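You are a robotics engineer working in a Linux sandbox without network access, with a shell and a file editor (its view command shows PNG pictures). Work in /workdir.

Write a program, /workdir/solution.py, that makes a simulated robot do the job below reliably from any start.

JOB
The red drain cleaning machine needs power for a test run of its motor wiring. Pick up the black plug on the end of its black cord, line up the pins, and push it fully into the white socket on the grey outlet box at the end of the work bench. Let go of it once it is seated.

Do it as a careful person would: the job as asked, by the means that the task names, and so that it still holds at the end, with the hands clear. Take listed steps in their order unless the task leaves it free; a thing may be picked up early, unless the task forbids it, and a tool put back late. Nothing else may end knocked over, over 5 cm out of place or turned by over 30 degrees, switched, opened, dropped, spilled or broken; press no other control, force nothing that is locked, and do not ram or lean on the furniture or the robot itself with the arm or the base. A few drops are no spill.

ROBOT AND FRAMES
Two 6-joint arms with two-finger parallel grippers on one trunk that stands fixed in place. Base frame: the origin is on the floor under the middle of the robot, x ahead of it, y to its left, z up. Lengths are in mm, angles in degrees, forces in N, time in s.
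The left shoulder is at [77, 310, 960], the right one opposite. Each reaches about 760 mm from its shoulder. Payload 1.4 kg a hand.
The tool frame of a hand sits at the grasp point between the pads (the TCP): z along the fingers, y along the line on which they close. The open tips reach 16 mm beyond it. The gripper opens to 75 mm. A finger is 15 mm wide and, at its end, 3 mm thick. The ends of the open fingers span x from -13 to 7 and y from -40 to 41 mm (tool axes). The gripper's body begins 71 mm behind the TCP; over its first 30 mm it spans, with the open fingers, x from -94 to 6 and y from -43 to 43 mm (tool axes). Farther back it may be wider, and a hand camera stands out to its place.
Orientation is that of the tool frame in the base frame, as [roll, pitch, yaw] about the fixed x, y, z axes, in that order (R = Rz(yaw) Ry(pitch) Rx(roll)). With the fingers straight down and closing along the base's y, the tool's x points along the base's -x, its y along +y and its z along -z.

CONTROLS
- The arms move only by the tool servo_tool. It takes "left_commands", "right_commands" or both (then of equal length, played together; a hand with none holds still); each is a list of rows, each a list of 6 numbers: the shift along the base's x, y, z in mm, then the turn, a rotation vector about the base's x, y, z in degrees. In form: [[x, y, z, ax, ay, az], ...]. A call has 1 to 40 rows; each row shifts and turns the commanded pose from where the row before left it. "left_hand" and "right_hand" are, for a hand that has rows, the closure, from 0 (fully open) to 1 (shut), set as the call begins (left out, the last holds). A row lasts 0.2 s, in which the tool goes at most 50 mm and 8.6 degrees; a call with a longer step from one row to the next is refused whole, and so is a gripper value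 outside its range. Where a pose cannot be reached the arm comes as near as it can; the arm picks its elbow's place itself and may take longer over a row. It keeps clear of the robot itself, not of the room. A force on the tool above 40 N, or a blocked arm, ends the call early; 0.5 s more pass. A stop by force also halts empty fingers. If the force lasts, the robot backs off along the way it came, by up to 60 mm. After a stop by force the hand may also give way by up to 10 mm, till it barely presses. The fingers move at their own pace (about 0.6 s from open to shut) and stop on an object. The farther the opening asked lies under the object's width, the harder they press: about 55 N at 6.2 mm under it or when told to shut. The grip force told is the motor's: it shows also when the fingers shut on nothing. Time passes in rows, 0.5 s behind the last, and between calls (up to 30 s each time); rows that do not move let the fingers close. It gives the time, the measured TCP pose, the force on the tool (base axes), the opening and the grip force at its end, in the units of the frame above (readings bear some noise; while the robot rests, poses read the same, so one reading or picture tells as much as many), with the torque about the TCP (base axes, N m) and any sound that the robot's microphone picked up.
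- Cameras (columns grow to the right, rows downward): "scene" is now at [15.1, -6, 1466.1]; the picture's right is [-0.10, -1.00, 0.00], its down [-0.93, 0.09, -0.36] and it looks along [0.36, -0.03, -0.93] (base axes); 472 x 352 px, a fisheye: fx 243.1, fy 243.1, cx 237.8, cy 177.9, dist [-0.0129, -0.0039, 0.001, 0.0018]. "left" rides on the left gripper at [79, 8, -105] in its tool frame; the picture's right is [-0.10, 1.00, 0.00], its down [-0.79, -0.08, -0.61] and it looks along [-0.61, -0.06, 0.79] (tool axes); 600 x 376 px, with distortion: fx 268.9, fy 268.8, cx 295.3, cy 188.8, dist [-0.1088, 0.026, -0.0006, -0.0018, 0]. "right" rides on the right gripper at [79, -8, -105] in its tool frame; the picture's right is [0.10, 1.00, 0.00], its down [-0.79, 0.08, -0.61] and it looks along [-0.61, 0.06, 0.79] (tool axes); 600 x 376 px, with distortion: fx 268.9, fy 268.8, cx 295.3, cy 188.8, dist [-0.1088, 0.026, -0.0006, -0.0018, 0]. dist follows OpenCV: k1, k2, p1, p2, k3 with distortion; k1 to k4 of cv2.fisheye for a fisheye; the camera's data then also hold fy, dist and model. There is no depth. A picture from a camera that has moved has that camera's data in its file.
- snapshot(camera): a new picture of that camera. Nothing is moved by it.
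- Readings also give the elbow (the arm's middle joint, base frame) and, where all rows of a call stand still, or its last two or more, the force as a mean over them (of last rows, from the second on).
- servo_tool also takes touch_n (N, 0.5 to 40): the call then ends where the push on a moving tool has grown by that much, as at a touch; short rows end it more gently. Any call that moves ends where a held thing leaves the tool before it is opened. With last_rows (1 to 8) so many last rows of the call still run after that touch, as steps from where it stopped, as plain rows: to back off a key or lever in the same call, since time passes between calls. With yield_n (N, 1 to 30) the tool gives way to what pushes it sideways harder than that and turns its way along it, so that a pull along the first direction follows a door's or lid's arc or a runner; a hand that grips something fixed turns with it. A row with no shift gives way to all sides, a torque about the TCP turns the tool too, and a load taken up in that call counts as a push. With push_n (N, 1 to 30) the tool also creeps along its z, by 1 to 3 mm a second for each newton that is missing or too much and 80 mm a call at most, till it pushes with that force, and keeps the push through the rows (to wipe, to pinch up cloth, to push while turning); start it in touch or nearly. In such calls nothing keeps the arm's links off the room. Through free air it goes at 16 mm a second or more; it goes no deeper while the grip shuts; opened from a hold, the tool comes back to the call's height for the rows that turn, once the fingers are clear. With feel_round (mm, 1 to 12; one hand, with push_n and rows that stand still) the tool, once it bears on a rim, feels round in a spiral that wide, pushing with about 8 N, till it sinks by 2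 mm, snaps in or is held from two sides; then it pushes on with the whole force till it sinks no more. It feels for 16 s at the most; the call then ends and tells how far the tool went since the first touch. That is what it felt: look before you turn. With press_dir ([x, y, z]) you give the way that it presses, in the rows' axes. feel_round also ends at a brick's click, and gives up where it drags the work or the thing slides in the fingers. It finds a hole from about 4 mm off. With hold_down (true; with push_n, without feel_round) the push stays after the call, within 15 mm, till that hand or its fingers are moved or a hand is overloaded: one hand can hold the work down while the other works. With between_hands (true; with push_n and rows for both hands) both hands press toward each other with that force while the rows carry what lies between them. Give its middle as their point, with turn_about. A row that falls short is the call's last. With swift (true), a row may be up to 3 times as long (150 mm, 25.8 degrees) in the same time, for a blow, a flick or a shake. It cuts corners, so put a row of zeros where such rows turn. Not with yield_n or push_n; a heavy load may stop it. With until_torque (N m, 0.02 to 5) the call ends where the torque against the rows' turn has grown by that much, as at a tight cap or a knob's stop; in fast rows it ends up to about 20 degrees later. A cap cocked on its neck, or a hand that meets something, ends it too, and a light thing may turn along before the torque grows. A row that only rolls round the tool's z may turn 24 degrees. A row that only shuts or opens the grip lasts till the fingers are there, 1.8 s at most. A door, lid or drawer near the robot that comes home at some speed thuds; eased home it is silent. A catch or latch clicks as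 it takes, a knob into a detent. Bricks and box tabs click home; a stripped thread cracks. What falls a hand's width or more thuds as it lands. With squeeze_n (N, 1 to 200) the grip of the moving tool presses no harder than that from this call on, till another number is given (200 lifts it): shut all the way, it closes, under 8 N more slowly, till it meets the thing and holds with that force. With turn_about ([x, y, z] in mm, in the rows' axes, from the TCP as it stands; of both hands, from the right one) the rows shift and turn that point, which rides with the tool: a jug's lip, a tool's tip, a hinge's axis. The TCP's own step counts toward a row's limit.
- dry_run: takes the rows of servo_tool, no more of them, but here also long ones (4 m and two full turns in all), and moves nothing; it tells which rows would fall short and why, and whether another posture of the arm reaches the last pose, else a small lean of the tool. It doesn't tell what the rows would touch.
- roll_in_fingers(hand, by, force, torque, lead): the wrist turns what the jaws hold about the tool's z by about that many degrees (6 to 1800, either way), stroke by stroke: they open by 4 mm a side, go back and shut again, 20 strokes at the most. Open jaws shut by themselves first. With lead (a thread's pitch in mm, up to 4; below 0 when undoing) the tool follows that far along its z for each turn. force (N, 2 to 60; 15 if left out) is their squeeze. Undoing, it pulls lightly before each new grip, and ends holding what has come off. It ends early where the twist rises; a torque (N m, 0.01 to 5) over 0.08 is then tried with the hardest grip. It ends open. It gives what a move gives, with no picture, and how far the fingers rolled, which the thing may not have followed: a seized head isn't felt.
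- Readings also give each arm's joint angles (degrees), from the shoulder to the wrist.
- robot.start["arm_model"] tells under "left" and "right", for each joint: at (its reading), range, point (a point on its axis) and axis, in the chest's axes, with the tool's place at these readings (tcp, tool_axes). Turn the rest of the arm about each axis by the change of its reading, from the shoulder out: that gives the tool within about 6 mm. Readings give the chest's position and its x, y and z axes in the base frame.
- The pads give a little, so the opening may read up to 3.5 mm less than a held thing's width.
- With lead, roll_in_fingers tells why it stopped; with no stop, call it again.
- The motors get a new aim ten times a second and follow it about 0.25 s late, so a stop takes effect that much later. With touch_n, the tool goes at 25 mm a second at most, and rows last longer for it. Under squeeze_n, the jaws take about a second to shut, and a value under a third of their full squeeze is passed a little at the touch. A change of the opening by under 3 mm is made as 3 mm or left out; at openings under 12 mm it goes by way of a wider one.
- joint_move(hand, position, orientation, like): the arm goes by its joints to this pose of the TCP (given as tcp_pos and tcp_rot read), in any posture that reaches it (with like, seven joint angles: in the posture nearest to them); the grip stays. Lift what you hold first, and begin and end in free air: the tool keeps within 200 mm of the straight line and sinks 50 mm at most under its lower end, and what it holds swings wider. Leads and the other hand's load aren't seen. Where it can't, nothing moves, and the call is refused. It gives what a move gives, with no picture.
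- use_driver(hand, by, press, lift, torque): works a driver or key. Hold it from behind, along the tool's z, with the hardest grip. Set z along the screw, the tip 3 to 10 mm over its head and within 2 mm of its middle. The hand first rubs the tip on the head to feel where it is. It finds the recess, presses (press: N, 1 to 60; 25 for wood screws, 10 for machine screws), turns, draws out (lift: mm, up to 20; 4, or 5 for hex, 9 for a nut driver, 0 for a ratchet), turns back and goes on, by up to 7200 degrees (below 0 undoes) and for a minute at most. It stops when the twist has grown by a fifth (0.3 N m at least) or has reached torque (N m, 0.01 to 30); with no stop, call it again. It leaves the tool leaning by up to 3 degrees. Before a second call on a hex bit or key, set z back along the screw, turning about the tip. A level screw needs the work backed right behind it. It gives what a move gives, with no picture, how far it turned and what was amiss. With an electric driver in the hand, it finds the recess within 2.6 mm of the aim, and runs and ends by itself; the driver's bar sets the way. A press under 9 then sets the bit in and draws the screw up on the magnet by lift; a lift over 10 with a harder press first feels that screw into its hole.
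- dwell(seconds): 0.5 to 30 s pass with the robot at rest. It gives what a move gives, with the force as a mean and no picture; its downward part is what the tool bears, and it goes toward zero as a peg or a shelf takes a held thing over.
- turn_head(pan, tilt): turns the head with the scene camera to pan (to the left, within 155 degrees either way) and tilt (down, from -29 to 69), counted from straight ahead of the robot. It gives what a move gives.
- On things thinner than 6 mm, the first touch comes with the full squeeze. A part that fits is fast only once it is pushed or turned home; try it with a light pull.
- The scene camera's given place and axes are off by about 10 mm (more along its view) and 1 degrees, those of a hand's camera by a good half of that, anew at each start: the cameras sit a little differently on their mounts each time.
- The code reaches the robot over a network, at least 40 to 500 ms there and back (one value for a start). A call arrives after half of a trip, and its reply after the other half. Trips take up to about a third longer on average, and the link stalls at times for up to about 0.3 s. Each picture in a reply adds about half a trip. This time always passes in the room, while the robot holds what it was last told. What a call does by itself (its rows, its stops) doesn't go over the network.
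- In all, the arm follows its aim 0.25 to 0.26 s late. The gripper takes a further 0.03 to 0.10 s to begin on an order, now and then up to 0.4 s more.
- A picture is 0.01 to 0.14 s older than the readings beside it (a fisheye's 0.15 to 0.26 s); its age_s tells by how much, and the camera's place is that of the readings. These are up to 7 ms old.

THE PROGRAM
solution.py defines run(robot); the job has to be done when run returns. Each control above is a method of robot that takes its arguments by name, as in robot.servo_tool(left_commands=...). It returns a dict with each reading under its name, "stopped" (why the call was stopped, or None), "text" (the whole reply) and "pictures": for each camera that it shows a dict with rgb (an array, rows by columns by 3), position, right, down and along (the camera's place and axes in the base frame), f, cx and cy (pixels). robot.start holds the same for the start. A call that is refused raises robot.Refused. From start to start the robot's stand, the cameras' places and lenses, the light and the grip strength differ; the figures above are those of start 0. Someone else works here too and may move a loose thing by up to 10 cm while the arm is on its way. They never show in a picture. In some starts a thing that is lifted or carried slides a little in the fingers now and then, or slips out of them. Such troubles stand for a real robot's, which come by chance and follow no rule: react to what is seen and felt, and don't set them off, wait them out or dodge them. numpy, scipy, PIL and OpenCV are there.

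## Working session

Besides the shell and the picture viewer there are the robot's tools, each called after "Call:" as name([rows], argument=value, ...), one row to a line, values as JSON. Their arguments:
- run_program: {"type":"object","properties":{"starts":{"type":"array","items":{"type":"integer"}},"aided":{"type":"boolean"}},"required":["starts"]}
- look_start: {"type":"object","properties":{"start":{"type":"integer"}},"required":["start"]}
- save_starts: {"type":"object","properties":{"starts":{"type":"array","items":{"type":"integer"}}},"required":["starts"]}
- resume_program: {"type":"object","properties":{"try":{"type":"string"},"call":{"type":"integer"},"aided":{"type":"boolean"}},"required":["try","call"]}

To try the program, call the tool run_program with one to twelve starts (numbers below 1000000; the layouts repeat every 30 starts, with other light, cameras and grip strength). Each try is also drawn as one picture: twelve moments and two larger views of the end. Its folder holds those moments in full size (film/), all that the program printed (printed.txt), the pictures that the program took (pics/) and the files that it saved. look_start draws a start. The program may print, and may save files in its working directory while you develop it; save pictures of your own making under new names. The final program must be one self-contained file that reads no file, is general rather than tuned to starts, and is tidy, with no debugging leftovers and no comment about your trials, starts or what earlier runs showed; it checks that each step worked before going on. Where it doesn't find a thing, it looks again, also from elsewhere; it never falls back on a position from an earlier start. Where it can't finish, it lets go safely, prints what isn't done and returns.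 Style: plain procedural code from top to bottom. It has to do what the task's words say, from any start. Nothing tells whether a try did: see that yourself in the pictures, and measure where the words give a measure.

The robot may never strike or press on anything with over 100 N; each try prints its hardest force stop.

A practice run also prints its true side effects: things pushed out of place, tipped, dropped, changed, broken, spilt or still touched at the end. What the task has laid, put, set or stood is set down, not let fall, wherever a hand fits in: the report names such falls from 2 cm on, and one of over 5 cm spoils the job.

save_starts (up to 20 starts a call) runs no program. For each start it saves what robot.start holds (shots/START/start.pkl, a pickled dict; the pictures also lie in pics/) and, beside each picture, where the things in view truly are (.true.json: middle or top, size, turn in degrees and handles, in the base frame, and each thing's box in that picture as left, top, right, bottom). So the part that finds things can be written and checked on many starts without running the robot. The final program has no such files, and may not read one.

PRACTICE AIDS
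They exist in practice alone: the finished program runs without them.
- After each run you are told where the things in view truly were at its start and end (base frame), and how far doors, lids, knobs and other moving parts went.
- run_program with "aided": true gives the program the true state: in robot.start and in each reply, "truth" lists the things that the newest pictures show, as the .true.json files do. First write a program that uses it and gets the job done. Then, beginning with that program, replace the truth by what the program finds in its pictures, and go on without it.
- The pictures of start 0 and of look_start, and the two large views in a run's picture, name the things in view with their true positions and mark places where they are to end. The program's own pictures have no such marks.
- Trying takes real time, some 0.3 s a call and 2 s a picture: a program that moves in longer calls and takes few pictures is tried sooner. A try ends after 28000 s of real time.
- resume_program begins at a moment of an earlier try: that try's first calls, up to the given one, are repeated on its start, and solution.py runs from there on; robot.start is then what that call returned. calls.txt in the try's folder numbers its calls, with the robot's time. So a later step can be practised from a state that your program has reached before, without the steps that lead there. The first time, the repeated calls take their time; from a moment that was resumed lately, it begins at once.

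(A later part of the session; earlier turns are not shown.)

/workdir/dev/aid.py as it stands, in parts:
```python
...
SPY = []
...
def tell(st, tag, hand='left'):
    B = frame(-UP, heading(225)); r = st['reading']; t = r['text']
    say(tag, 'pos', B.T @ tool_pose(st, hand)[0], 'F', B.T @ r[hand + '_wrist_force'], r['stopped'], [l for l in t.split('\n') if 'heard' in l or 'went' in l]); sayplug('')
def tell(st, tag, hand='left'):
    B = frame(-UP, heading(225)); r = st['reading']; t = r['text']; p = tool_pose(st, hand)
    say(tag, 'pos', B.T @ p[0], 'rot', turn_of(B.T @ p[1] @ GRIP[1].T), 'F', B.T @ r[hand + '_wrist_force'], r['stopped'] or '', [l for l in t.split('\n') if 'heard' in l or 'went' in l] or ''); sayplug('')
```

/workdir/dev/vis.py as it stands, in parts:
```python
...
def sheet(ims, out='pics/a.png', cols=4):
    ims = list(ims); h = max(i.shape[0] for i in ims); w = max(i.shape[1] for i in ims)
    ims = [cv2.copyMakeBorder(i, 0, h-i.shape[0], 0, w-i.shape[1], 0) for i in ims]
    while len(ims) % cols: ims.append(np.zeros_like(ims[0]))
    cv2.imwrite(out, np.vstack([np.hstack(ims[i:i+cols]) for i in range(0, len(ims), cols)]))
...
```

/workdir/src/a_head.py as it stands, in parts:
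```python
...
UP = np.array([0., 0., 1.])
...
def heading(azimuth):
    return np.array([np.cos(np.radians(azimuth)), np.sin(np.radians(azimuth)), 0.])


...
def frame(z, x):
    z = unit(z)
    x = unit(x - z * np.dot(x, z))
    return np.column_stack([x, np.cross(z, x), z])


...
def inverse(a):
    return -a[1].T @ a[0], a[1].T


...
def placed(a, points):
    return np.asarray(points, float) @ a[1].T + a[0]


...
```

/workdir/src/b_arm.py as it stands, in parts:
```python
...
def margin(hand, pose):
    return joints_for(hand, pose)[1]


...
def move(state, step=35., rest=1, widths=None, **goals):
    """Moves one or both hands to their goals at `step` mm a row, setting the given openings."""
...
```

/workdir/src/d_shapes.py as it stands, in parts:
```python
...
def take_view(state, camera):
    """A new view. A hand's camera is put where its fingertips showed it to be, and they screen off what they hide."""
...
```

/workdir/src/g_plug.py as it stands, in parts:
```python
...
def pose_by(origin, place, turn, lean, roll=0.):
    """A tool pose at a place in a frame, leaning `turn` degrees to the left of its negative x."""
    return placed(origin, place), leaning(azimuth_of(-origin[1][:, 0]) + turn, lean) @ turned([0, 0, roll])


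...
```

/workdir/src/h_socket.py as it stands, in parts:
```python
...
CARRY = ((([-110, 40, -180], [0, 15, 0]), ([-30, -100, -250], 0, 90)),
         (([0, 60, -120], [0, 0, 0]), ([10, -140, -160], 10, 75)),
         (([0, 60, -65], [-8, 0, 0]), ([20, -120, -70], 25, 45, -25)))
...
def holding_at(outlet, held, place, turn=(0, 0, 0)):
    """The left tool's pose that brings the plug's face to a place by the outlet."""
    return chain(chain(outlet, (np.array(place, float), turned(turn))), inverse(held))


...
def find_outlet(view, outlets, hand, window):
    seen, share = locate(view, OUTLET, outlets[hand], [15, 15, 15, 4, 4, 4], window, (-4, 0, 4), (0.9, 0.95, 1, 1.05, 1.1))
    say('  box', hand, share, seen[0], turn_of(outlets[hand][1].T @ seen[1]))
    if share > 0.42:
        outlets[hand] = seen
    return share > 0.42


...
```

```bash
cd /workdir; cat src/g_plug.py src/h_socket.py; cat dev/e18.py dev/aid.py dev/mk.sh dev/l.sh
```

```text
# ---------------------------------------------------------------- taking the plug
# Places are given in frames like the outlet's: x to the bench's end, y away from the buttons, z down.

GRIP_LEAN = 64.         # degrees between the left fingers and the pins: clear of both the cord and the bench
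GRIP = (np.array([0., 0., -21.]), turned([GRIP_LEAN, 0, 0]) @ turned([0, 0, 90]))    # the left tool in the plug's frame


def pose_by(origin, place, turn, lean, roll=0.):
    """A tool pose at a place in a frame, leaning `turn` degrees to the left of its negative x."""
    return placed(origin, place), leaning(azimuth_of(-origin[1][:, 0]) + turn, lean) @ turned([0, 0, roll])


def backed(pose, distance):
    return shifted(pose, -distance * pose[1][:, 2])


def holds_plug(state):
    return 26 < opening(state, 'left') < 32


def hang_plug(state, outlet):
    """Raises the cord so that it arches from the right hand and the plug hangs free. True if the hand still has it."""
    for place, turn, lean in (([-120, 80, -250], 10, 70), ([-85, 80, -285], 20, 105)):
        if holds_cord(state, 'right'):
            move(state, step=15, right=pose_by(outlet, place, turn, lean))
    return holds_cord(state, 'right')


def find_hanging_plug(state):
    """Looks for the hanging plug with the left hand, from several places if need be. Its pose, or None."""
    tool = tool_pose(state, 'right')
    arch = (tool[0], frame(-UP, -tool[1][:, 2]))
    guess = chain(arch, (np.array([-95., -25., 70.]), turned([0, 0, 8]) @ turned([0, 40, 0])))
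    for place, lean in (([-110, 150, 70], 68), ([-110, 140, 130], 78), ([-110, 200, 50], 55)):
        move(state, left=pose_by(arch, place, -95, lean), widths={'left': 66}, rest=2)
        plug, share = locate(take_view(state, 'left'), PLUG, guess, [60, 50, 60, 5, 30, 6], 130,
                             range(-40, 41, 10), (0.85, 1, 1.15))
        say('hanging', share, placed(inverse(arch), plug[0]), turn_of(arch[1].T @ plug[1]), margin('left', chain(plug, GRIP)))
        if share > 0.55:
            return plug
    return None


def offer_plug(state, outlet):
    """Has the right hand bring the hanging plug to where the left one can take it. Its pose, or None."""
    for _ in range(3):
        plug = find_hanging_plug(state)
        if plug is None:
            return None
        short = max(8 - margin('left', chain(plug, GRIP)), 0)
        low = max(outlet[0][2] + 130 - plug[0][2], 0)
        if short == 0 and low == 0:
            return plug
        nearer = unit((shoulder('left') - plug[0]) * [1, 1, 0]) * min(2 * short + 15, 60) * (short > 0)
        move(state, step=12, right=shifted(state['aim']['right'], nearer + UP * min(low + 20, 60) * (low > 0)))
    return None


def plug_in_hand(view, tool, guess):
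    """The plug's pose in the left tool's frame; None if it isn't seen there in a grip that will do."""
    plug, share = locate(view, PLUG, chain(tool, guess), [3, 6, 6, 8, 3, 3], 20, ranges=(0.95, 1, 1.05))
    held = chain(inverse(tool), plug)
    distance, angle = apart(inverse(held), GRIP)
    tips = placed(inverse(held), [7.6, 0, 15.5])[2]
    say('held', share, inverse(held)[0] - GRIP[0], turn_of(chain(GRIP, held)[1]), tips)
    return held if share > 0.45 and distance < 12 and angle < 15 and tips < -1 else None


def take_plug(state, outlet):
    """Closes the left hand on the hanging plug's sides. The plug's pose in the tool's frame, or None."""
    plug = offer_plug(state, outlet)
    if plug is None:
        return None
    for distance in (90, 40, 12, 0):
        goal = backed(chain(plug, GRIP), distance)
        if not (margin('left', goal) > 1 and move(state, step=20, left=goal)
                and steer(state, 'left', goal, within=1 + distance / 10, tries=3)):
            return None
        if distance:
            plug, share = locate(take_view(state, 'left'), PLUG, plug, [10, 10, 10, 3, 6, 4], 30, (-5, 0, 5), (0.95, 1, 1.05))
            say('approach', distance, share, placed(inverse(outlet), plug[0]), turn_of(outlet[1].T @ plug[1]))
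            if share < 0.45:
                return None
    set_opening(state, 'left', 0)
    sayplug(opening(state, 'left'))
    if not holds_plug(state):
        return None
    return plug_in_hand(take_view(state, 'left'), tool_pose(state, 'left'), inverse(GRIP))


# ---------------------------------------------------------------- plugging in
# Each arm is a little off from its readings, so `outlets` keeps the outlet's pose as each hand sees it.

# The way to the outlet: the plug's place and turn, and the right hand's place, turn, lean and roll.
# The right hand leads the cord behind the box and ends looking at the socket.
CARRY = ((([-110, 40, -180], [0, 15, 0]), ([-30, -100, -250], 0, 90)),
         (([0, 60, -120], [0, 0, 0]), ([10, -140, -160], 10, 75)),
         (([0, 60, -65], [-8, 0, 0]), ([20, -120, -70], 25, 45, -25)))
PUSH = (2, 4, 7, 10, 13, 16, 19, 21, 21, 21, 18, 15, 12, 9, 6, 3, 0, 0)     # N, row by row


def holding_at(outlet, held, place, turn=(0, 0, 0)):
    """The left tool's pose that brings the plug's face to a place by the outlet."""
    return chain(chain(outlet, (np.array(place, float), turned(turn))), inverse(held))


def carry_plug(state, outlets, held, stages=CARRY):
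    """Moves both hands through the stages. False as soon as the left hand has lost the plug or is stopped."""
    for left, right in stages:
        goals = {'left': holding_at(outlets['left'], held, *left), 'right': pose_by(outlets['right'], *right)}
        if not any(holds_plug(state) and move(state, step=15, **goals) for _ in range(2)):
            return False
    return holds_plug(state)


def find_outlet(view, outlets, hand, window):
    seen, share = locate(view, OUTLET, outlets[hand], [15, 15, 15, 4, 4, 4], window, (-4, 0, 4), (0.9, 0.95, 1, 1.05, 1.1))
    say('  box', hand, share, seen[0], turn_of(outlets[hand][1].T @ seen[1]))
    if share > 0.42:
        outlets[hand] = seen
    return share > 0.42


def look_from_side(state, outlets, held, spread):
    """Corrects by the right camera where the outlet lies for the left hand. True if plug and outlet were seen."""
    in_left = chain(tool_pose(state, 'left'), held)
    plug = chain(inverse(outlets['left']), in_left)
    view = take_view(state, 'right')
    own = view['screens']
    view['screens'] = own + [(piece, chain(outlets['right'], plug)) for piece in PLUG[:2]]
    if not find_outlet(view, outlets, 'right', 50):
        return False
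    guess = chain(outlets['right'], plug)
    view['screens'] = own + [(finger, chain(guess, inverse(held))) for finger in fingers(opening(state, 'left'))]
    seen, share = locate(view, PLUG if plug[0][2] < -18 else PLUG[:3], guess, spread, 12)
    say('  side', share, plug[0], '->', chain(inverse(outlets['right']), seen)[0], turn_of(outlets['right'][1].T @ seen[1]))
    sayplug('')
    if share > 0.45:
        outlets['left'] = chain(chain(in_left, inverse(seen)), outlets['right'])
    return share > 0.45


def lined_up(state, outlets, held, aside, within):
    plug = chain(inverse(outlets['left']), chain(tool_pose(state, 'left'), held))
    return np.linalg.norm(plug[0][:2] - aside) < within and np.linalg.norm(turn_of(plug[1])) < 2.5


def line_up(state, outlets, held):
    """Brings the pins to just over their holes. The plug's pose in the tool's frame, or None.

    The left camera judges all but the distance well; the right one, looking from the side, adds that.
    """
    for height in (45, 30, 30, 30, 30):
        goal = holding_at(outlets['left'], held, [0, 0, -height])
        if not ((height < 45 or move(state, step=10, left=goal)) and steer(state, 'left', goal, within=1.2, tries=3, step=10)):
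            return None
        view, tool = take_view(state, 'left'), tool_pose(state, 'left')
        held = plug_in_hand(view, tool, held)
        if held is None or not holds_plug(state):
            return None
        view['screens'] += [(piece, chain(tool, held)) for piece in PLUG[:2]]
        seen = find_outlet(view, outlets, 'left', 30) and look_from_side(state, outlets, held, [0.7, 6, 1.5, 4, 1, 2])
        if seen and height < 45 and lined_up(state, outlets, held, (0, 0), 2.5):
            return held
    return None


def push_home(state, outlets, held, aside):
    """Lowers the pins into the socket, pushes straight down and pulls lightly. True if the plug stays in."""
    for _ in range(4):
        steer(state, 'left', holding_at(outlets['left'], held, [*aside, -7]), within=0.6, tries=3, step=8)
        if not (holds_plug(state) and look_from_side(state, outlets, held, [0.5, 2, 1.5, 1.5, 1, 1])):
            return False
        if lined_up(state, outlets, held, aside, 1.2):
            break
    steer(state, 'left', holding_at(outlets['left'], held, [*aside, -1]), within=0.6, tries=2, step=5)
    if not lined_up(state, outlets, held, aside, 3):
        return False
    tell(state, 'down')
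    follow(state, {'left': [loaded(state, 'left', state['aim']['left'], -force * UP) for force in PUSH]})
    tell(state, 'pushed')
    rest, height = state['aim']['left'], tool_pose(state, 'left')[0][2]
    move(state, step=10, rest=2, left=loaded(state, 'left', rest, 3.5 * UP))
    tell(state, 'pulled')
    fast = holds_plug(state) and tool_pose(state, 'left')[0][2] < height + 8
    return fast and move(state, step=10, left=rest)


def seat_plug(state, outlets, held):
    """Lines the plug up and pushes it home, feeling round the spot if it won't go. True if it is fast."""
    if not find_outlet(take_view(state, 'left'), outlets, 'left', 70):
        return False
    for aside in ((0, 0), (0, 0), (0, 1.8), (0, -1.8), (1.8, 0), (-1.8, 0)):
        held = line_up(state, outlets, held)
        if held is None:
            return False
        if push_home(state, outlets, held, aside):
            return True
    return False


def release_plug(state):
    """Opens the left hand without a jerk and draws it straight back."""
    settle(state, 'left')
    move(state, step=10, left=tool_pose(state, 'left'))
    set_opening(state, 'left', 60)
    move(state, step=12, left=shifted(backed(state['aim']['left'], 60), 20 * UP))


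def run(robot):
    robot = Spy(robot); st = begin(robot); SPY.append(robot)
    move(st, **PARKED)
    say([find_mount(st, h) for h in HANDS])
    outlet, cord = survey(st)
    if not pick_up_cord(st, cord) or not hang_plug(st, outlet): return
    held = take_plug(st, outlet)
    if held is None: return
    outlets = {h: outlet for h in HANDS}
    say('carry', carry_plug(st, outlets, held)); take_view(st, 'scene')
    save(st, outlets=outlets, held=held)
    if not seat_plug(st, outlets, held): return
    look_from_side(st, dict(outlets), held, [0.5, 2, 1.5, 1.5, 1, 1])
    save(st, 'state2.pkl', outlets=outlets, held=held)
    set_opening(st, 'left', 60); tell(st, 'open')
    move(st, step=12, left=shifted(backed(st['aim']['left'], 60), 20 * UP)); take_view(st, 'left'); take_view(st, 'right')
    move(st, step=10, right=pose_by(outlets['right'], [-5, -130, 25], 25, 40, -10)); take_view(st, 'scene'); tell(st, 'low', 'right')
    set_opening(st, 'right', 35)
    move(st, step=15, right=shifted(backed(st['aim']['right'], 60), 60 * UP)); take_view(st, 'left'); take_view(st, 'right')
    move(st, **PARKED); take_view(st, 'scene'); sayplug('end')
import pickle
TRUTH = {}
LOG = []
def note(rep):
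    for t in rep.get('truth', []) or []: TRUTH[t['name']] = t
class Spy:
    def __init__(s, robot): s.r = robot; s.start = robot.start; s.Refused = robot.Refused; s.n = 0; note(robot.start)
    def __getattr__(s, name):
        def call(**kw):
            rep = getattr(s.r, name)(**kw); s.n += 1; note(rep); s.last = rep
            LOG.append((name, kw, {k: v for k, v in rep.items() if k != 'pictures'}))
            return rep
        return call
def show(state, tag, hand, goal=None):
    r = state['reading']; p = tool_pose(state, hand); goal = goal or state['aim'][hand]
    print('#%d' % state['robot'].n, tag, hand, np.round(p[0], 1), 'err', np.round(p[0]-goal[0], 1), np.round(turn_of(p[1]@goal[1].T), 1), 'm', round(margin(hand, goal)), r['stopped'], 'F', r[hand+'_wrist_force'], 'o', r[hand+'_opening'])
def vec(p): return '%s %s' % (np.round(p[0], 1), np.round(turn_of(p[1]), 1))
def sayplug(tag):
    t = TRUTH['machine plug']; print('    plug', tag, t['centre'], t['yaw'], t['tilt'])
def grip_in_plug(theta, back=20., side=0.):
    s, c = np.sin(np.radians(theta)), np.cos(np.radians(theta))
    return np.array([0, side, -back]), frame([0, -s, c], np.array([0, c, s]))
def save(state, name='state.pkl', **kw):
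    pickle.dump(({k: v for k, v in state.items() if k != 'robot'}, kw, LOG), open(name, 'wb'))
np.set_printoptions(suppress=True, linewidth=200)
SPY = []
def say(*a):
    f = lambda x: str(np.round(x, 1).tolist()).replace(' ', '') if isinstance(x, np.ndarray) else '%.2f' % x if isinstance(x, (float, np.floating)) else str(x)
    line = '#%d ' % (SPY[0].n if SPY else 0) + ' '.join(map(f, a))
    open('log.txt', 'a').write(line + '\n')
def sayplug(tag):
    if 'machine plug' not in TRUTH or 'bench outlet' not in TRUTH: return
    t = TRUTH['machine plug']; d = np.array(t['centre']) - TRUTH['bench outlet']['centre'] - [0, 0, 28]
    say('    TRUE', tag, frame(-UP, heading(225)).T @ d, t['yaw'], t['tilt'])
def tell(st, tag, hand='left'):
    B = frame(-UP, heading(225)); r = st['reading']; t = r['text']
    say(tag, 'pos', B.T @ tool_pose(st, hand)[0], 'F', B.T @ r[hand + '_wrist_force'], r['stopped'], [l for l in t.split('\n') if 'heard' in l or 'went' in l]); sayplug('')
def tell(st, tag, hand='left'):
    B = frame(-UP, heading(225)); r = st['reading']; t = r['text']; p = tool_pose(st, hand)
    say(tag, 'pos', B.T @ p[0], 'rot', turn_of(B.T @ p[1] @ GRIP[1].T), 'F', B.T @ r[hand + '_wrist_force'], r['stopped'] or '', [l for l in t.split('\n') if 'heard' in l or 'went' in l] or ''); sayplug('')
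#!/bin/sh
cd /workdir; cat src/[a-y]_*.py dev/aid.py > solution.py
if [ -n "$2" ]; then python3 dev/emb.py $2 >> solution.py; fi
cat dev/$1.py >> solution.py
#!/bin/sh
for f in /workdir/runs/$1*/log.txt; do echo "== $f"; cat $f | tr '\n' '|' | sed 's/|#[0-9]* *TRUE/ T/g' | tr '|' '\n'; done
```

```bash
cd /workdir; dev/l.sh 030; ls runs | tail; cat dev/e19.py; cat dev/m13.py; cat dev/vis.py dev/base.py dev/emb.py
```

```text
== /workdir/runs/030_start0/log.txt
#3 [np.True_, np.True_]
#9 bench plug 0.78 [8.3,1.4,8.2]
#13 aside -5.00 0.50
#17 cord 7.90
#22 hanging 0.85 [-94.6,-46.9,72.4] [-3.6,42.7,15.9] 8.20
#24 approach 90 0.80 [-191.5,72.3,-168.1] [3.6,42.4,-1.1]
#27 approach 40 0.91 [-186.5,72.0,-167.9] [4.6,42.7,-0.5]
#30 approach 12 0.86 [-186.6,72.1,-168.4] [5.9,42.6,-0.4] T 29.20 [-212.8,92.6,-154.0] -137.00 45
#34 held 0.94 [-1.4,-1.2,-1.0] [-2.8,-0.3,3.2] -8.93
#37 carry True
#39   box left 0.64 [580.5,-137.0,821.6] [1.9,-0.9,-0.0]
#44 held 0.64 [-1.4,-1.5,-0.2] [-2.3,-0.2,1.5] -7.97
#44   box left 0.63 [582.5,-139.9,820.3] [0.6,0.2,-0.0]
#45   box right 0.57 [589.8,-128.9,812.1] [2.1,-0.6,0.9]
#45   side 0.72 [1.5,2.7,-47.0] -> [1.6,6.6,-46.1] [-3.0,-0.0,-1.6] T  [2.1,2.1,-47.0] -133.00 1
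#49 held 0.68 [-1.4,-0.3,0.0] [-4.2,-0.1,0.6] -8.16
#49   box left 0.47 [577.8,-136.4,818.7] [-3.3,-0.2,-0.4]
#50   box right 0.59 [589.9,-130.1,811.9] [-1.1,-2.4,-1.0]
#50   side 0.65 [-1.3,-12.0,-35.2] -> [-1.4,-6.2,-35.6] [-0.2,0.5,-0.1] T  [-0.7,-6.4,-34.0] -135.00 3
#54 held 0.71 [-1.4,-1.3,-0.1] [-1.1,-0.3,0.7] -7.70
#54   box left 0.58 [578.1,-135.3,820.8] [-1.7,-0.0,-2.1]
#55   box right 0.54 [589.9,-130.3,812.6] [0.0,0.3,0.2]
#55   side 0.67 [2.2,-5.6,-27.8] -> [1.8,1.0,-28.7] [0.8,0.5,2.4] T  [2.1,0.7,-28.0] -135.00 3
#59 held 0.69 [-1.8,0.3,1.3] [3.3,0.0,3.3] -5.44
#59   box left 0.41 [575.3,-134.4,820.5] [-3.5,-0.5,0.7]
#63 held 0.70 [-1.2,-1.5,-0.0] [-2.2,-0.3,1.6] -7.81
#63   box left 0.48 [572.9,-134.2,819.8] [-4.7,0.2,-0.1]
#64   box right 0.56 [590.1,-130.3,812.3] [0.1,0.1,0.0]
#64   side 0.69 [-4.0,-7.8,-30.4] -> [-3.5,5.6,-31.3] [-3.8,-0.0,-2.5] T  [-2.1,0.7,-31.0] -129.00 2
== /workdir/runs/030_start3/log.txt
#3 [np.True_, np.True_]
#9 bench plug 0.78 [-1.7,8.5,-3.2]
#12 aside -3.00 0.49
#15 cord 8.10
#20 hanging 0.81 [-91.5,-29.6,73.5] [-6.1,42.5,12.5] 24.11
#22 approach 90 0.86 [-183.5,87.3,-216.4] [2.8,43.2,-4.2]
#25 approach 40 0.87 [-181.7,86.9,-217.8] [3.9,43.1,-4.5]
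#30 approach 12 0.86 [-182.1,87.9,-217.9] [4.6,43.0,-3.8] T 29.40 [-190.2,101.1,-215.0] -128.00 44
#36 held 0.84 [-0.9,-0.1,0.4] [-0.9,0.2,2.3] -7.14
#39 carry True
#41   box left 0.68 [546.5,-93.1,804.9] [-1.5,-0.2,3.2]
#46 held 0.79 [-1.6,-0.0,2.9] [-0.1,0.3,0.1] -4.47
#46   box left 0.68 [549.0,-94.5,805.6] [0.2,-0.0,0.0]
#47   box right 0.67 [550.6,-96.4,807.1] [-0.0,-0.1,2.1]
#47   side 0.69 [1.7,1.0,-46.0] -> [1.7,6.3,-47.2] [-4.2,0.6,-1.9] T  [0.7,6.4,-46.0] -131.00 2
#51 held 0.79 [-1.7,-0.0,2.1] [-1.0,0.3,0.4] -5.49
#51   box left 0.65 [549.6,-96.0,804.7] [-4.4,-0.1,-0.2]
#52   box right 0.65 [550.5,-96.3,807.2] [-0.2,-0.2,-0.2]
#52   side 0.65 [-0.8,-3.7,-29.4] -> [-1.1,1.8,-30.0] [-0.1,0.1,0.5] T  [-0.7,2.1,-29.0] -133.00 3
#56   box right 0.59 [550.4,-94.1,807.2] [1.6,2.6,1.0]
#56   side 0.94 [0.0,-1.7,-9.3] -> [0.1,-1.7,-9.1] [0.4,-0.6,-0.1] T  [-0.7,-2.1,-9.0] -132.00 3
#60   box right 0.56 [550.4,-94.0,807.5] [-0.3,0.3,0.0]
#60   side 0.94 [-0.3,0.9,-5.3] -> [-0.1,1.5,-4.6] [0.1,-0.6,-0.2] T  [-1.4,0.0,-5.0] -133.00 2
#64   box right 0.60 [550.6,-94.1,807.1] [0.3,-0.0,0.1]
#64   side 0.88 [-0.0,-0.8,-7.4] -> [-0.1,-0.8,-7.6] [0.4,-0.1,0.2] T  [-0.7,-2.1,-8.0] -133.00 2
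#66 down pos [-322.2,-463.6,-825.7] rot [2.9,-0.5,0.3] F [-0.7,7.9,-2.4]   T  [-0.7,-2.1,-2.0] -133.00 2
#67 pushed pos [-321.7,-462.1,-823.7] rot [2.2,-0.6,0.1] F [0.0,9.1,-4.1]  ['heard: snap'] T  [0.0,0.0,0.0] -133.00 0
#68 pulled pos [-322.0,-462.7,-825.0] rot [2.4,-0.6,0.0] F [-0.1,8.8,-0.5]   T  [0.0,0.0,0.0] -133.00 0
#70   box right 0.57 [550.5,-94.2,807.0] [0.2,0.0,-0.1]
#70   side 0.97 [-0.3,1.9,1.8] -> [-0.4,3.1,0.6] [-0.5,-0.3,1.8] T  [0.0,0.0,0.0] -133.00 0
#71 open pos [-323.7,-461.2,-822.4] rot [1.8,-0.5,-0.1] F [-0.5,8.7,-2.8]   T  [0.0,0.0,0.0] -133.00 0
#76 low pos [-319.5,-574.9,-813.7] rot [-8.9,24.6,-119.9] F [7.7,5.4,-3.9]   T  [0.0,0.0,0.0] -133.00 0 T end [0.0,0.0,0.0] -133.00 0
== /workdir/runs/030_start6/log.txt
#3 [np.True_, np.True_]
#9 bench plug 0.86 [-1.5,2.5,-4.5]
#12 aside -8.00 0.47
#15 cord 7.70
#20 hanging 0.86 [-84.0,-40.7,58.0] [-2.7,32.7,18.5] 25.13
#22 approach 90 0.81 [-185.6,79.5,-222.5] [1.8,32.4,2.2]
#24 approach 40 0.94 [-182.9,80.1,-222.9] [1.0,32.8,3.4]
#27 approach 12 0.91 [-183.4,81.5,-222.9] [0.2,32.8,3.2] T 29.00 [-198.0,83.4,-221.0] -136.00 35
#33 held 0.82 [1.4,-1.2,0.5] [0.4,-0.9,0.6] -6.75
#36 carry True
#38   box left 0.68 [512.4,-125.7,805.7] [-1.0,-1.0,2.6]
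#43 held 0.75 [2.0,-1.9,-0.6] [0.7,-0.6,1.6] -7.85
#43   box left 0.66 [518.2,-126.7,806.5] [0.4,-1.0,-0.5]
#44   box right 0.75 [515.2,-130.8,812.6] [-1.1,-2.3,-2.0]
#44   side 0.77 [3.0,4.6,-43.1] -> [2.7,10.0,-43.4] [-2.7,1.6,1.6] T  [2.1,9.2,-43.0] -135.00 3
#48 held 0.76 [2.0,-1.9,-0.8] [0.3,-0.5,0.6] -8.12
#48   box left 0.52 [517.9,-126.5,805.7] [-2.4,0.1,-0.4]
#49   box right 0.73 [514.8,-130.7,812.8] [-0.0,-0.2,0.0]
#49   side 0.69 [0.4,-8.8,-31.9] -> [0.4,-3.5,-32.4] [0.0,0.0,-0.4] T  [-0.0,-2.8,-31.0] -133.00 2
#53 held 0.76 [1.8,-2.1,-1.1] [-0.4,-0.5,0.9] -8.55
#53   box left 0.58 [518.0,-126.5,805.5] [-2.1,0.2,0.4]
#54   box right 0.72 [514.9,-131.0,813.0] [-0.1,0.0,-0.1]
#54   side 0.74 [-0.4,-6.3,-28.0] -> [-0.5,-1.2,-28.6] [-0.4,-0.0,0.0] T  [-0.7,-0.7,-27.0] -134.00 1
#58   box right 0.64 [514.8,-130.8,812.8] [0.4,0.3,0.2]
#58   side 0.86 [-1.1,1.4,-6.6] -> [-1.4,-0.3,-7.9] [-0.6,0.3,-0.3] T  [-2.8,1.4,-6.0] -134.00 1
#62   box right 0.61 [514.8,-130.9,812.9] [0.2,0.1,0.1]
#62   side 0.81 [0.5,0.9,-5.8] -> [0.4,0.5,-5.9] [-0.3,-0.2,0.0] T  [-1.4,2.8,-3.0] -134.00 2
#64 down pos [-272.0,-462.8,-829.6] rot [2.7,-2.3,1.9] F [-1.6,0.8,-3.4]   T  [0.0,0.0,-2.0] -134.00 3
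#65 pushed pos [-272.0,-462.4,-827.7] rot [2.8,-2.2,1.8] F [-0.5,1.6,-1.9]  ['heard: snap'] T  [0.0,0.0,0.0] -134.00 1
#66 pulled pos [-272.7,-463.7,-829.2] rot [3.0,-2.2,1.7] F [-0.7,0.0,0.2]   T  [0.0,0.0,0.0] -134.00 0
#68   box right 0.62 [514.6,-130.7,813.1] [0.1,-0.0,0.0]
#68   side 0.87 [1.6,-3.4,-3.9] -> [1.7,-3.2,-3.5] [1.0,-0.3,-0.4] T  [0.0,0.0,0.0] -134.00 0
#69 open pos [-273.3,-460.3,-824.1] rot [2.0,-2.3,1.6] F [-1.8,3.2,-2.4]   T  [0.0,0.0,0.0] -134.00 0
#74 low pos [-288.1,-606.7,-822.8] rot [-0.2,29.7,-118.9] F [6.9,4.7,-4.9]   T  [0.0,0.0,0.0] -134.00 0 T end [0.0,0.0,0.0] -134.00 0
024_start0
024_start5
025_start5
026_start5
027_start5
028_start5
029_start5
030_start0
030_start3
030_start6
def run(robot):
    robot, st, kw = restore(robot); SPY.append(robot); held = kw['held']; outlets = kw['outlets']; S = outlets['left'][1]
    take_view(st, 'right'); tell(st, 'start')
    for a, g in ((0, -2), (3, 2), (-3, 2), (0, 5.5), (0, -1), (2, 2), (0, 0), (0, 1), (0, 2)):
        for h in (8, 0):
            steer(st, 'left', holding_at(outlets['left'], held, [a, g, -h]), within=0.5, tries=4, step=5)
        tell(st, (a, g))
        follow(st, {'left': [loaded(st, 'left', st['aim']['left'], -f*UP) for f in (2, 4, 7, 10, 13, 16, 19, 20, 20, 20, 17, 14, 11, 8, 5, 2, 0, 0)]}); tell(st, 'push')
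        if 'snap' in st['reading']['text']: break
    take_view(st, 'right'); take_view(st, 'left')
    set_opening(st, 'left', 50); tell(st, 'open')
    take_view(st, 'right'); take_view(st, 'left')
exec(open('dev/base.py').read())
ims=[]
for run,k in (('030_start0',3),('030_start3',2),('030_start6',2)):
    st,kw,log=pickle.load(open('runs/%s/state.pkl'%run,'rb')); held=kw['held']
    fs=sorted(glob.glob('runs/%s/pics/*.png'%run)); i=max(i for i,f in enumerate(fs) if 'scene' in f and int(f.split('/')[-1][:3])<60)
    lefts=[f for f in fs[i:] if 'left' in f]; box=kw['outlets']['left']
    for n,f in enumerate(lefts[:k+1]):
        v=load(f); tool=chain(v['camera'],inverse((np.array([79,8,-105.]),Rotation.from_matrix(np.array([[-.1,1,0],[-.79,-.08,-.61],[-.61,-.06,.79]]).T).as_matrix())))
        v['camera']=chain(v['camera'],st['mount']['left']); v['screens']=[(p,tool) for p in fingers(28)]
        p,s2=locate(v,PLUG,chain(tool,held),[3,6,6,8,3,3],20)
        box,sh=locate(v,OUTLET,box,[15,15,15,4,4,4],70,(-4,0,4),(.9,.95,1,1.05,1.1))
        if n in (0,k): ims.append(draw(v,[(OUTLET,box),(PLUG,p)],size=260,scale=2.3,at=(290,120),label='%.2f %.2f'%(sh,s2)))
sheet(ims[::2]+ims[1::2],cols=3)
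import json, glob, sys, os, pickle
def load(path):
    d = json.load(open(path.replace('.png', '.json')))
    d['rgb'] = cv2.imread(path)[:, :, ::-1].copy()
    v = view_of(d); v['name'] = path; v['raw'] = d
    return v
def draw(view, items, size=150, scale=4, at=None, label=''):
    outs = [outline(view, s, p) for s, p in items]
    px = np.vstack([o[1] for o in outs]) if outs else np.zeros((0, 2))
    c = np.array(at if at is not None else ((px.min(0)+px.max(0))/2 if len(px) else view['centre']), float)
    if size is None: size = int(max(60, (px.max(0)-px.min(0)).max()*1.25)); scale = 450/size
    o = np.round(c-size/2)
    M = np.array([[scale, 0, -o[0]*scale], [0, scale, -o[1]*scale]])
    im = cv2.warpAffine(np.ascontiguousarray((255*(view['rgb'][:, :, ::-1]/255)**0.75).astype(np.uint8)), M, (int(round(size*scale)),)*2, flags=cv2.INTER_CUBIC)
    cols = [(0, 255, 0), (255, 0, 0), (255, 0, 255), (0, 0, 255), (255, 255, 0)]
    for ot in outs:
        for p, w in zip(ot[1], ot[3]): cv2.circle(im, tuple(int(x) for x in np.round((p-o)*scale*16)), 16, cols[w], -1, cv2.LINE_AA, 4)
    cv2.putText(im, '/'.join(view['name'].split('/')[-3::2])[:-4]+' '+label, (4, 16), 0, 0.45, (0, 255, 255), 1)
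    return im
def sheet(ims, out='pics/a.png', cols=4):
    ims = list(ims); h = max(i.shape[0] for i in ims); w = max(i.shape[1] for i in ims)
    ims = [cv2.copyMakeBorder(i, 0, h-i.shape[0], 0, w-i.shape[1], 0) for i in ims]
    while len(ims) % cols: ims.append(np.zeros_like(ims[0]))
    cv2.imwrite(out, np.vstack([np.hstack(ims[i:i+cols]) for i in range(0, len(ims), cols)]))
def pnp(view, X, uv, guess):
    from scipy.optimize import least_squares
    r = least_squares(lambda d: np.append((pixels_of(view, placed(nudged(guess, d), X))-uv).ravel(), d*0.02), np.zeros(6))
    return nudged(guess, r.x)
def fit_shape(views, poses, make, params, names, sig, spread, iters=8, reach=(4, 3, 2, 2, 2, 2, 2, 2, 2, 2, 2, 2), guesses=None):
    """joint refinement of shape parameters and per-view poses"""
    params = dict(params); p0 = np.array([params[n] for n in names]); K = len(names)
    for it in range(iters):
        shape = make(params); H = np.diag(1/np.array(sig, float)**2); g = -H@(np.array([params[n] for n in names])-p0); res = []
        alts = [make({**params, n: params[n]+0.1}) for n in names]
        for i, v in enumerate(views):
            gs = guesses[i] if guesses else poses[i]
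            poses[i], share = fit([v], shape, gs, spread, reaches=(reach[it],)*2, start=poses[i])
            pts, px, nr, ways, wt = outline(v, shape, poses[i]); off, clear = edges_near(v, px, nr, ways, reach[it])
            Jp = np.array([100*((pixels_of(v, placed(nudged(poses[i], d), pts))-px)*nr).sum(1) for d in 0.01*np.eye(6)]).T
            # support function change of the owning part
            sup = lambda sh: np.array([(pixels_of(v, placed(poses[i], q['points']))@nr.T).max(0) for q in sh])
            own = np.array([np.abs((pts@q['planes'][:, :3].T+q['planes'][:, 3]).max(1))+1e3*(ways != q['way']) for q in shape]).argmin(0)
            s0 = sup(shape); Js = np.array([10*(sup(a)-s0)[own, np.arange(len(own))] for a in alts]).T
            w = clear*wt/(1+(off/(0.4*reach[it]))**2)**2
            A = Jp.T*w@Jp+np.diag(1/np.array(spread, float)**2); B = Jp.T*w@Js
            of = chain(inverse(gs), poses[i]); gone = np.append(of[0], turn_of(of[1]))
            H += Js.T*w@Js-B.T@np.linalg.solve(A, B); g += Js.T*w@off-B.T@np.linalg.solve(A, Jp.T*w@off-gone/np.array(spread, float)**2); res.append(share)
        d = np.linalg.solve(H, g)
        for n, x in zip(names, d): params[n] += x
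    print('shares', np.round(res, 2)); sd = np.sqrt(np.diag(np.linalg.inv(H)))
    print({n: round(float(params[n]), 2) for n in params}); print(dict(zip(names, sd.round(2).tolist())))
    return params, poses
import glob as _g
for _f in sorted(_g.glob('/workdir/src/*.py')): exec(compile(open(_f).read(), _f, 'exec'))
exec(open('/workdir/dev/vis.py').read())
np.set_printoptions(suppress=True, linewidth=170, precision=2)
import sys,pickle,base64
st,kw,log=pickle.load(open(sys.argv[1],'rb'))
st.pop('reading',None)
print('import base64\nSAVED=pickle.loads(base64.b64decode(%r))'%base64.b64encode(pickle.dumps((st,kw))))
print('def restore(robot):\n    robot=Spy(robot); st=begin(robot); st.update(SAVED[0]); st["reading"]=robot.dwell(seconds=0.5); return robot,st,SAVED[1]')
```

```bash
cd /workdir; ls runs/030_start0/pics | grep png | tr '\n' ' '; cat > dev/m14.py <<'E'
exec(open('dev/base.py').read())
O=(np.zeros(3),frame(-UP,heading(225)))
t=pose_by(O,*CARRY[2][1]); print('right cam',placed(inverse(O),placed(t,[79,-8,-105])))
ims=[]
for run in ('030_start0','030_start3','030_start6'):
    fs=sorted(glob.glob('runs/%s/pics/*.png'%run)); i=max(i for i,f in enumerate(fs) if 'scene' in f and int(f.split('/')[-1][:3])<30)
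    L=[f for f in fs[i:] if 'left' in f]; R=[f for f in fs[i:] if 'right' in f]
    print(L[:3],R[:2])
    for f in (L[1],R[0]): ims.append(cv2.imread(f))
sheet(ims,cols=2)
E
python3 dev/m14.py
```

```text
000_left.png 000_right.png 000_scene.png 002_left.png 003_right.png 005_scene.png 010_right.png 014_right.png 027_left.png 029_left.png 033_left.png 036_left.png 041_left.png 046_scene.png 047_left.png 053_left.png 054_right.png 059_left.png 060_right.png 064_left.png 065_right.png 070_left.png 075_left.png 076_right.png right cam [ 113.83 -208.59  -96.01]
['runs/030_start0/pics/027_left.png', 'runs/030_start0/pics/029_left.png', 'runs/030_start0/pics/033_left.png'] ['runs/030_start0/pics/010_right.png', 'runs/030_start0/pics/014_right.png']
['runs/030_start3/pics/025_left.png', 'runs/030_start3/pics/027_left.png', 'runs/030_start3/pics/031_left.png'] ['runs/030_start3/pics/010_right.png', 'runs/030_start3/pics/013_right.png']
['runs/030_start6/pics/026_left.png', 'runs/030_start6/pics/029_left.png', 'runs/030_start6/pics/031_left.png'] ['runs/030_start6/pics/011_right.png', 'runs/030_start6/pics/015_right.png']
```

View /workdir/pics/a.png

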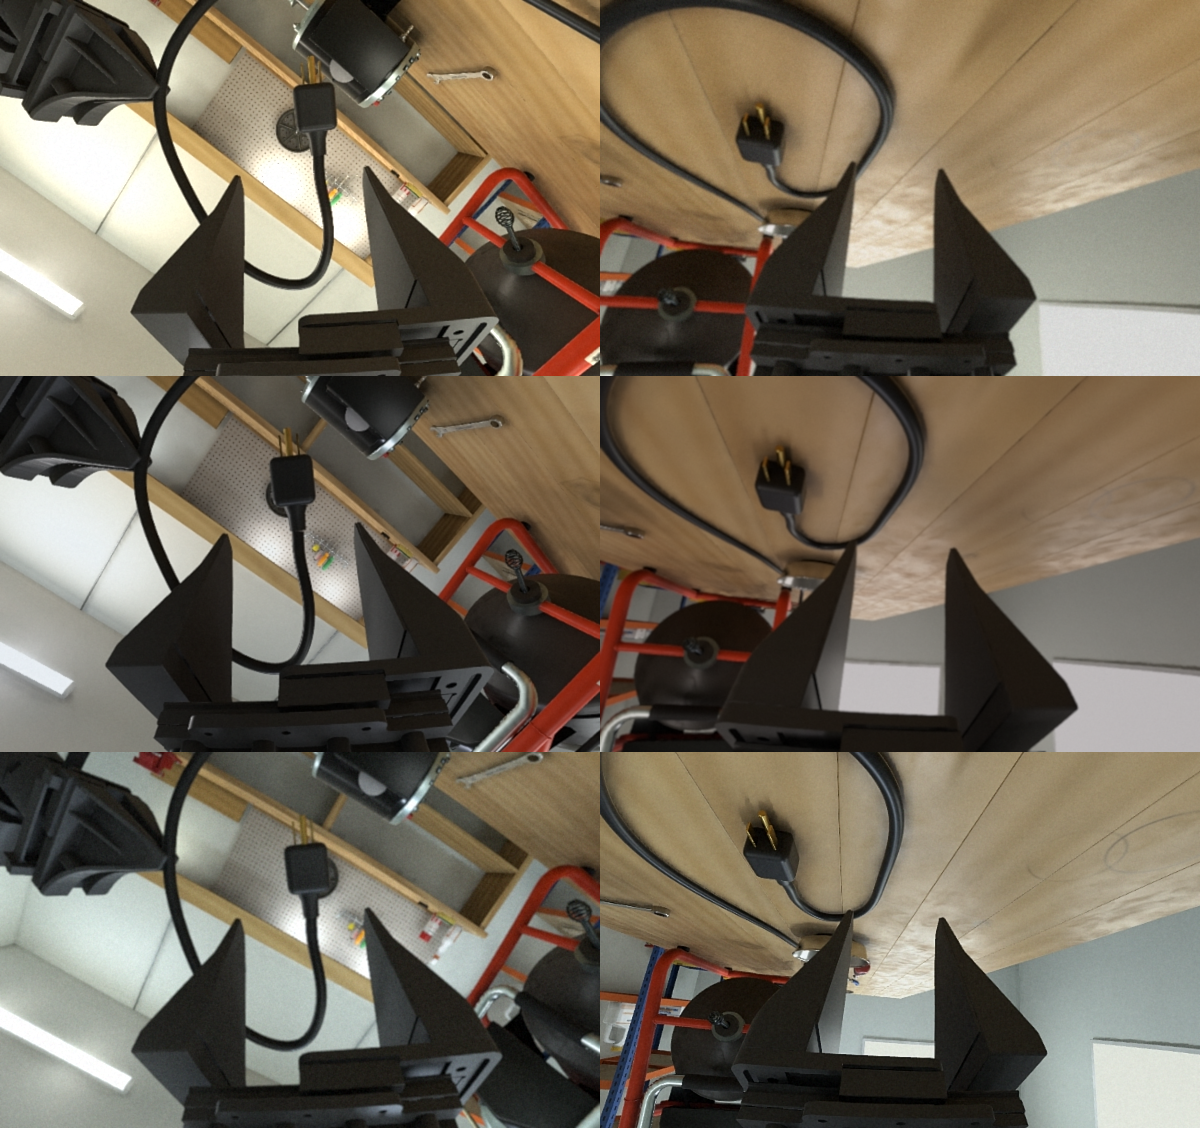

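```bash
cd /workdir; cat > dev/m15.py <<'E'
exec(open('dev/base.py').read())
for S in ((585,-129),(479,-94),(514,-129),(549,-94)):
    O=(np.array([*S,807.]),frame(-UP,heading(225)))
    for r in (([20,-120,-70],25,45,-25),([20,-100,-70],10,45,-25),([10,-90,-70],0,45,-25),([10,-80,-70],-10,45,-30),([0,-90,-80],-10,45,-40),([0,-100,-80],0,40,-50),([30,-80,-90],0,30,-20)):
        t=pose_by(O,*r); c=placed(inverse(O),placed(t,[79,-8,-105])); d=placed(inverse(t),O[0]+[0,0,20])-[79,-8,-105]
        cam=np.array([[.1,1,0],[-.79,.08,-.61],[-.61,.06,.79]])@d
        print(S,r,'cam',c.round(),'px',(cam[:2]/cam[2]*269+[295,189]).round(),'m',round(margin('right',t)))
E
python3 dev/m15.py; sed -n 30,45p runs/030_start0/calls.txt | cut -c1-150
```

```text
(585, -129) ([20, -120, -70], 25, 45, -25) cam [ 114. -209.  -96.] px [386. 186.] m -3
(585, -129) ([20, -100, -70], 10, 45, -25) cam [ 134. -161.  -96.] px [409. 181.] m 21
(585, -129) ([10, -90, -70], 0, 45, -25) cam [ 132. -131.  -96.] px [434. 175.] m 29
(585, -129) ([10, -80, -70], -10, 45, -30) cam [ 136. -105.  -99.] px [437. 176.] m 38
(585, -129) ([0, -90, -80], -10, 45, -40) cam [ 122. -126. -115.] px [452. 190.] m 33
(585, -129) ([0, -100, -80], 0, 40, -50) cam [ 102. -166. -132.] px [411. 214.] m 21
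(585, -129) ([30, -80, -90], 0, 30, -20) cam [ 144. -115. -145.] px [394. 155.] m 8
(479, -94) ([20, -120, -70], 25, 45, -25) cam [ 114. -209.  -96.] px [386. 186.] m 35
(479, -94) ([20, -100, -70], 10, 45, -25) cam [ 134. -161.  -96.] px [409. 181.] m 56
(479, -94) ([10, -90, -70], 0, 45, -25) cam [ 132. -131.  -96.] px [434. 175.] m 65
(479, -94) ([10, -80, -70], -10, 45, -30) cam [ 136. -105.  -99.] px [437. 176.] m 65
(479, -94) ([0, -90, -80], -10, 45, -40) cam [ 122. -126. -115.] px [452. 190.] m 64
(479, -94) ([0, -100, -80], 0, 40, -50) cam [ 102. -166. -132.] px [411. 214.] m 43
(479, -94) ([30, -80, -90], 0, 30, -20) cam [ 144. -115. -145.] px [394. 155.] m 53
(514, -129) ([20, -120, -70], 25, 45, -25) cam [ 114. -209.  -96.] px [386. 186.] m 29
(514, -129) ([20, -100, -70], 10, 45, -25) cam [ 134. -161.  -96.] px [409. 181.] m 51
(514, -129) ([10, -90, -70], 0, 45, -25) cam [ 132. -131.  -96.] px [434. 175.] m 62
(514, -129) ([10, -80, -70], -10, 45, -30) cam [ 136. -105.  -99.] px [437. 176.] m 70
(514, -129) ([0, -90, -80], -10, 45, -40) cam [ 122. -126. -115.] px [452. 190.] m 60
(514, -129) ([0, -100, -80], 0, 40, -50) cam [ 102. -166. -132.] px [411. 214.] m 38
(514, -129) ([30, -80, -90], 0, 30, -20) cam [ 144. -115. -145.] px [394. 155.] m 41
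(549, -94) ([20, -120, -70], 25, 45, -25) cam [ 114. -209.  -96.] px [386. 186.] m 16
(549, -94) ([20, -100, -70], 10, 45, -25) cam [ 134. -161.  -96.] px [409. 181.] m 38
(549, -94) ([10, -90, -70], 0, 45, -25) cam [ 132. -131.  -96.] px [434. 175.] m 45
(549, -94) ([10, -80, -70], -10, 45, -30) cam [ 136. -105.  -99.] px [437. 176.] m 53
(549, -94) ([0, -90, -80], -10, 45, -40) cam [ 122. -126. -115.] px [452. 190.] m 48
(549, -94) ([0, -100, -80], 0, 40, -50) cam [ 102. -166. -132.] px [411. 214.] m 36
(549, -94) ([30, -80, -90], 0, 30, -20) cam [ 144. -115. -145.] px [394. 155.] m 23
30 45.5 s snapshot
31 46.7 s servo_tool
32 47.8 s servo_tool
33 49.7 s servo_tool
34 49.8 s snapshot
35 53.4 s servo_tool
36 55.9 s servo_tool
37 58.7 s servo_tool
38 58.8 s snapshot
39 58.9 s snapshot
40 61.7 s servo_tool
41 62.9 s servo_tool
42 63.8 s servo_tool
43 64.8 s servo_tool
44 64.8 s snapshot
45 65.5 s snapshot
```

```bash
cd /workdir; python3 - <<'E'
import cv2,numpy as np
ims=[cv2.imread('runs/030_start0/pics/%s.png'%n) for n in ('047_left','053_left','054_right','060_right')]
cv2.imwrite('pics/a.png',np.vstack([np.hstack(ims[:2]),np.hstack(ims[2:])]))
E
```

```text
(no output)
```

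View /workdir/pics/a.png

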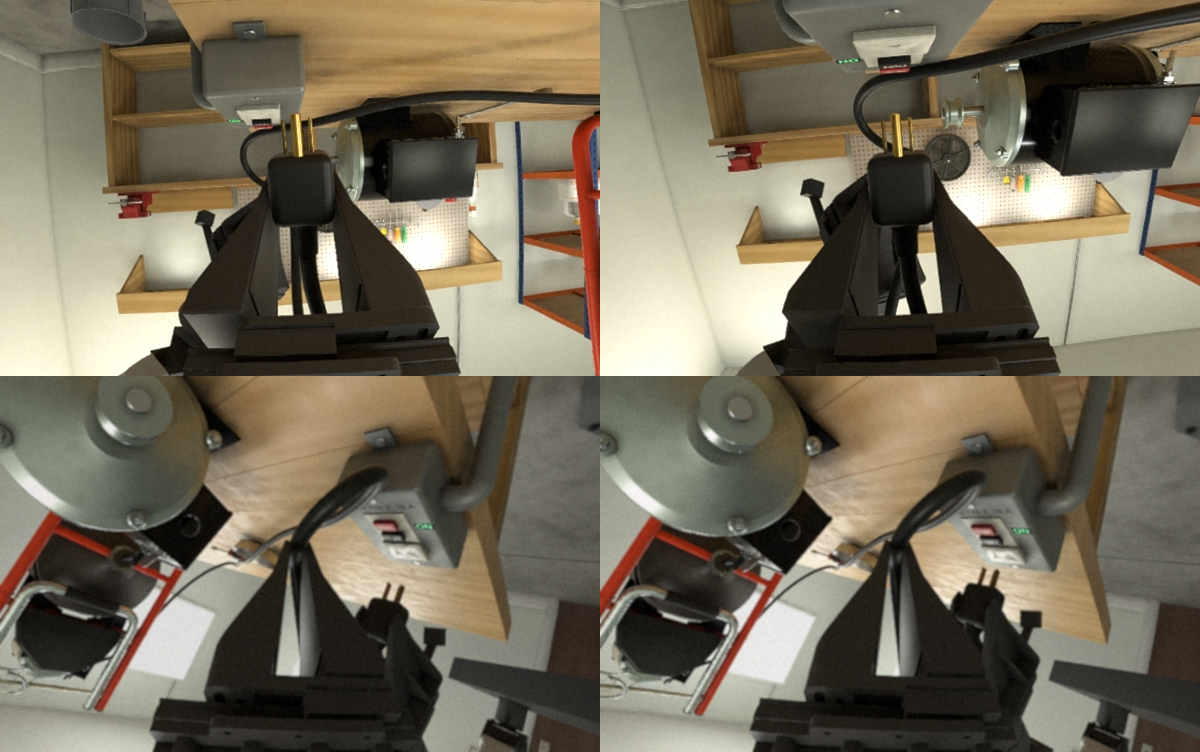

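```bash
cd /workdir; cat > dev/e20.py <<'E'
def run(robot):
    robot, st, kw = restore(robot); SPY.append(robot); held = kw['held']; outlets = kw['outlets']
    find_outlet(take_view(st, 'left'), outlets, 'left', 70)
    move(st, step=10, left=holding_at(outlets['left'], held, [0, 0, -40])); tell(st, 'left')
    for r in (([20,-120,-70],10,45,-25),([20,-110,-70],-5,45,-25),([30,-100,-80],-5,40,-30),([50,-110,-70],5,45,-20),([40,-110,-70],-15,45,-10),([40,-100,-70],-15,45,10)):
        move(st, step=12, right=pose_by(outlets['right'], *r), rest=3); tell(st, r, 'right'); tell(st, 'left')
        take_view(st, 'right'); take_view(st, 'scene')
E
dev/mk.sh e20 runs/030_start0/state.pkl
```

```text
(no output)
```

Call:
resume_program(try="030_start0", call=38, aided=true)

```text
start 0: the program ran to its end; ended at 76 s after 21 calls; force stops 0; side effects: mains plug is still touched; mains cord is still touched; picture: runs/031_start0/film.png
truly, at the start (base frame, mm): machine plug middle [641.0, 82.0, 772.0], turned 135.0 degrees; bench outlet middle [585.0, -129.0, 806.0], turned -135.0 degrees; outlet test button middle [605.0, -149.0, 808.0], slid to -0.0 (shut 0.0, open 2.0); outlet reset button middle [616.0, -160.0, 808.0], slid to -0.0 (shut 0.0, open 2.0)
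truly, at the end (base frame, mm): machine plug middle [590.0, -109.0, 870.0], turned -129.0 degrees; bench outlet middle [585.0, -129.0, 806.0], turned -135.0 degrees; outlet test button middle [605.0, -149.0, 808.0], slid to -0.0 (shut 0.0, open 2.0); outlet reset button middle [616.0, -160.0, 808.0], slid to -0.0 (shut 0.0, open 2.0); new motor pulley middle [785.0, -226.0, 835.0], turned to 0.0 degrees (shut 0.0, open 360.0); new motor cord locknut middle [780.0, -106.0, 859.0], turned to 0.0 degrees (shut 0.0, open 3.0); new motor box cover middle [801.0, -52.0, 862.0], turned -135.0 degrees; new motor hose barb middle [836.0, -27.0, 801.0], turned to -0.0 degrees (shut 0.0, open 3.0); new motor middle [865.0, -121.0, 838.0], turned -135.0 degrees; machine cord middle [808.0, 112.0, 909.0]; spanner middle [973.0, 11.0, 764.0], turned -51.0 degrees; steel parts dish middle [788.0, 271.0, 777.0], turned -146.0 degrees
truly, parts that move: outlet test button slides from 0 (shut) to 2 (open) mm: -0 at the start, -0 to -0 on the way, -0 at the end; outlet reset button slides from 0 (shut) to 2 (open) mm: -0 at the start, -0 to -0 on the way, -0 at the end; new motor pulley turns from 0 (shut) to 360 (open) degrees: 0 at the start, 0 to 0 on the way, 0 at the end; new motor cord locknut turns from 0 (shut) to 3 (open) degrees: 0 at the start, 0 to 0 on the way, 0 at the end; new motor hose barb turns from 0 (shut) to 3 (open) degrees: -0 at the start, -0 to -0 on the way, -0 at the end; new motor direction switch turns from -24 (shut) to 24 (open) degrees: -0 at the start, -0 to -0 on the way, -0 at the end
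```

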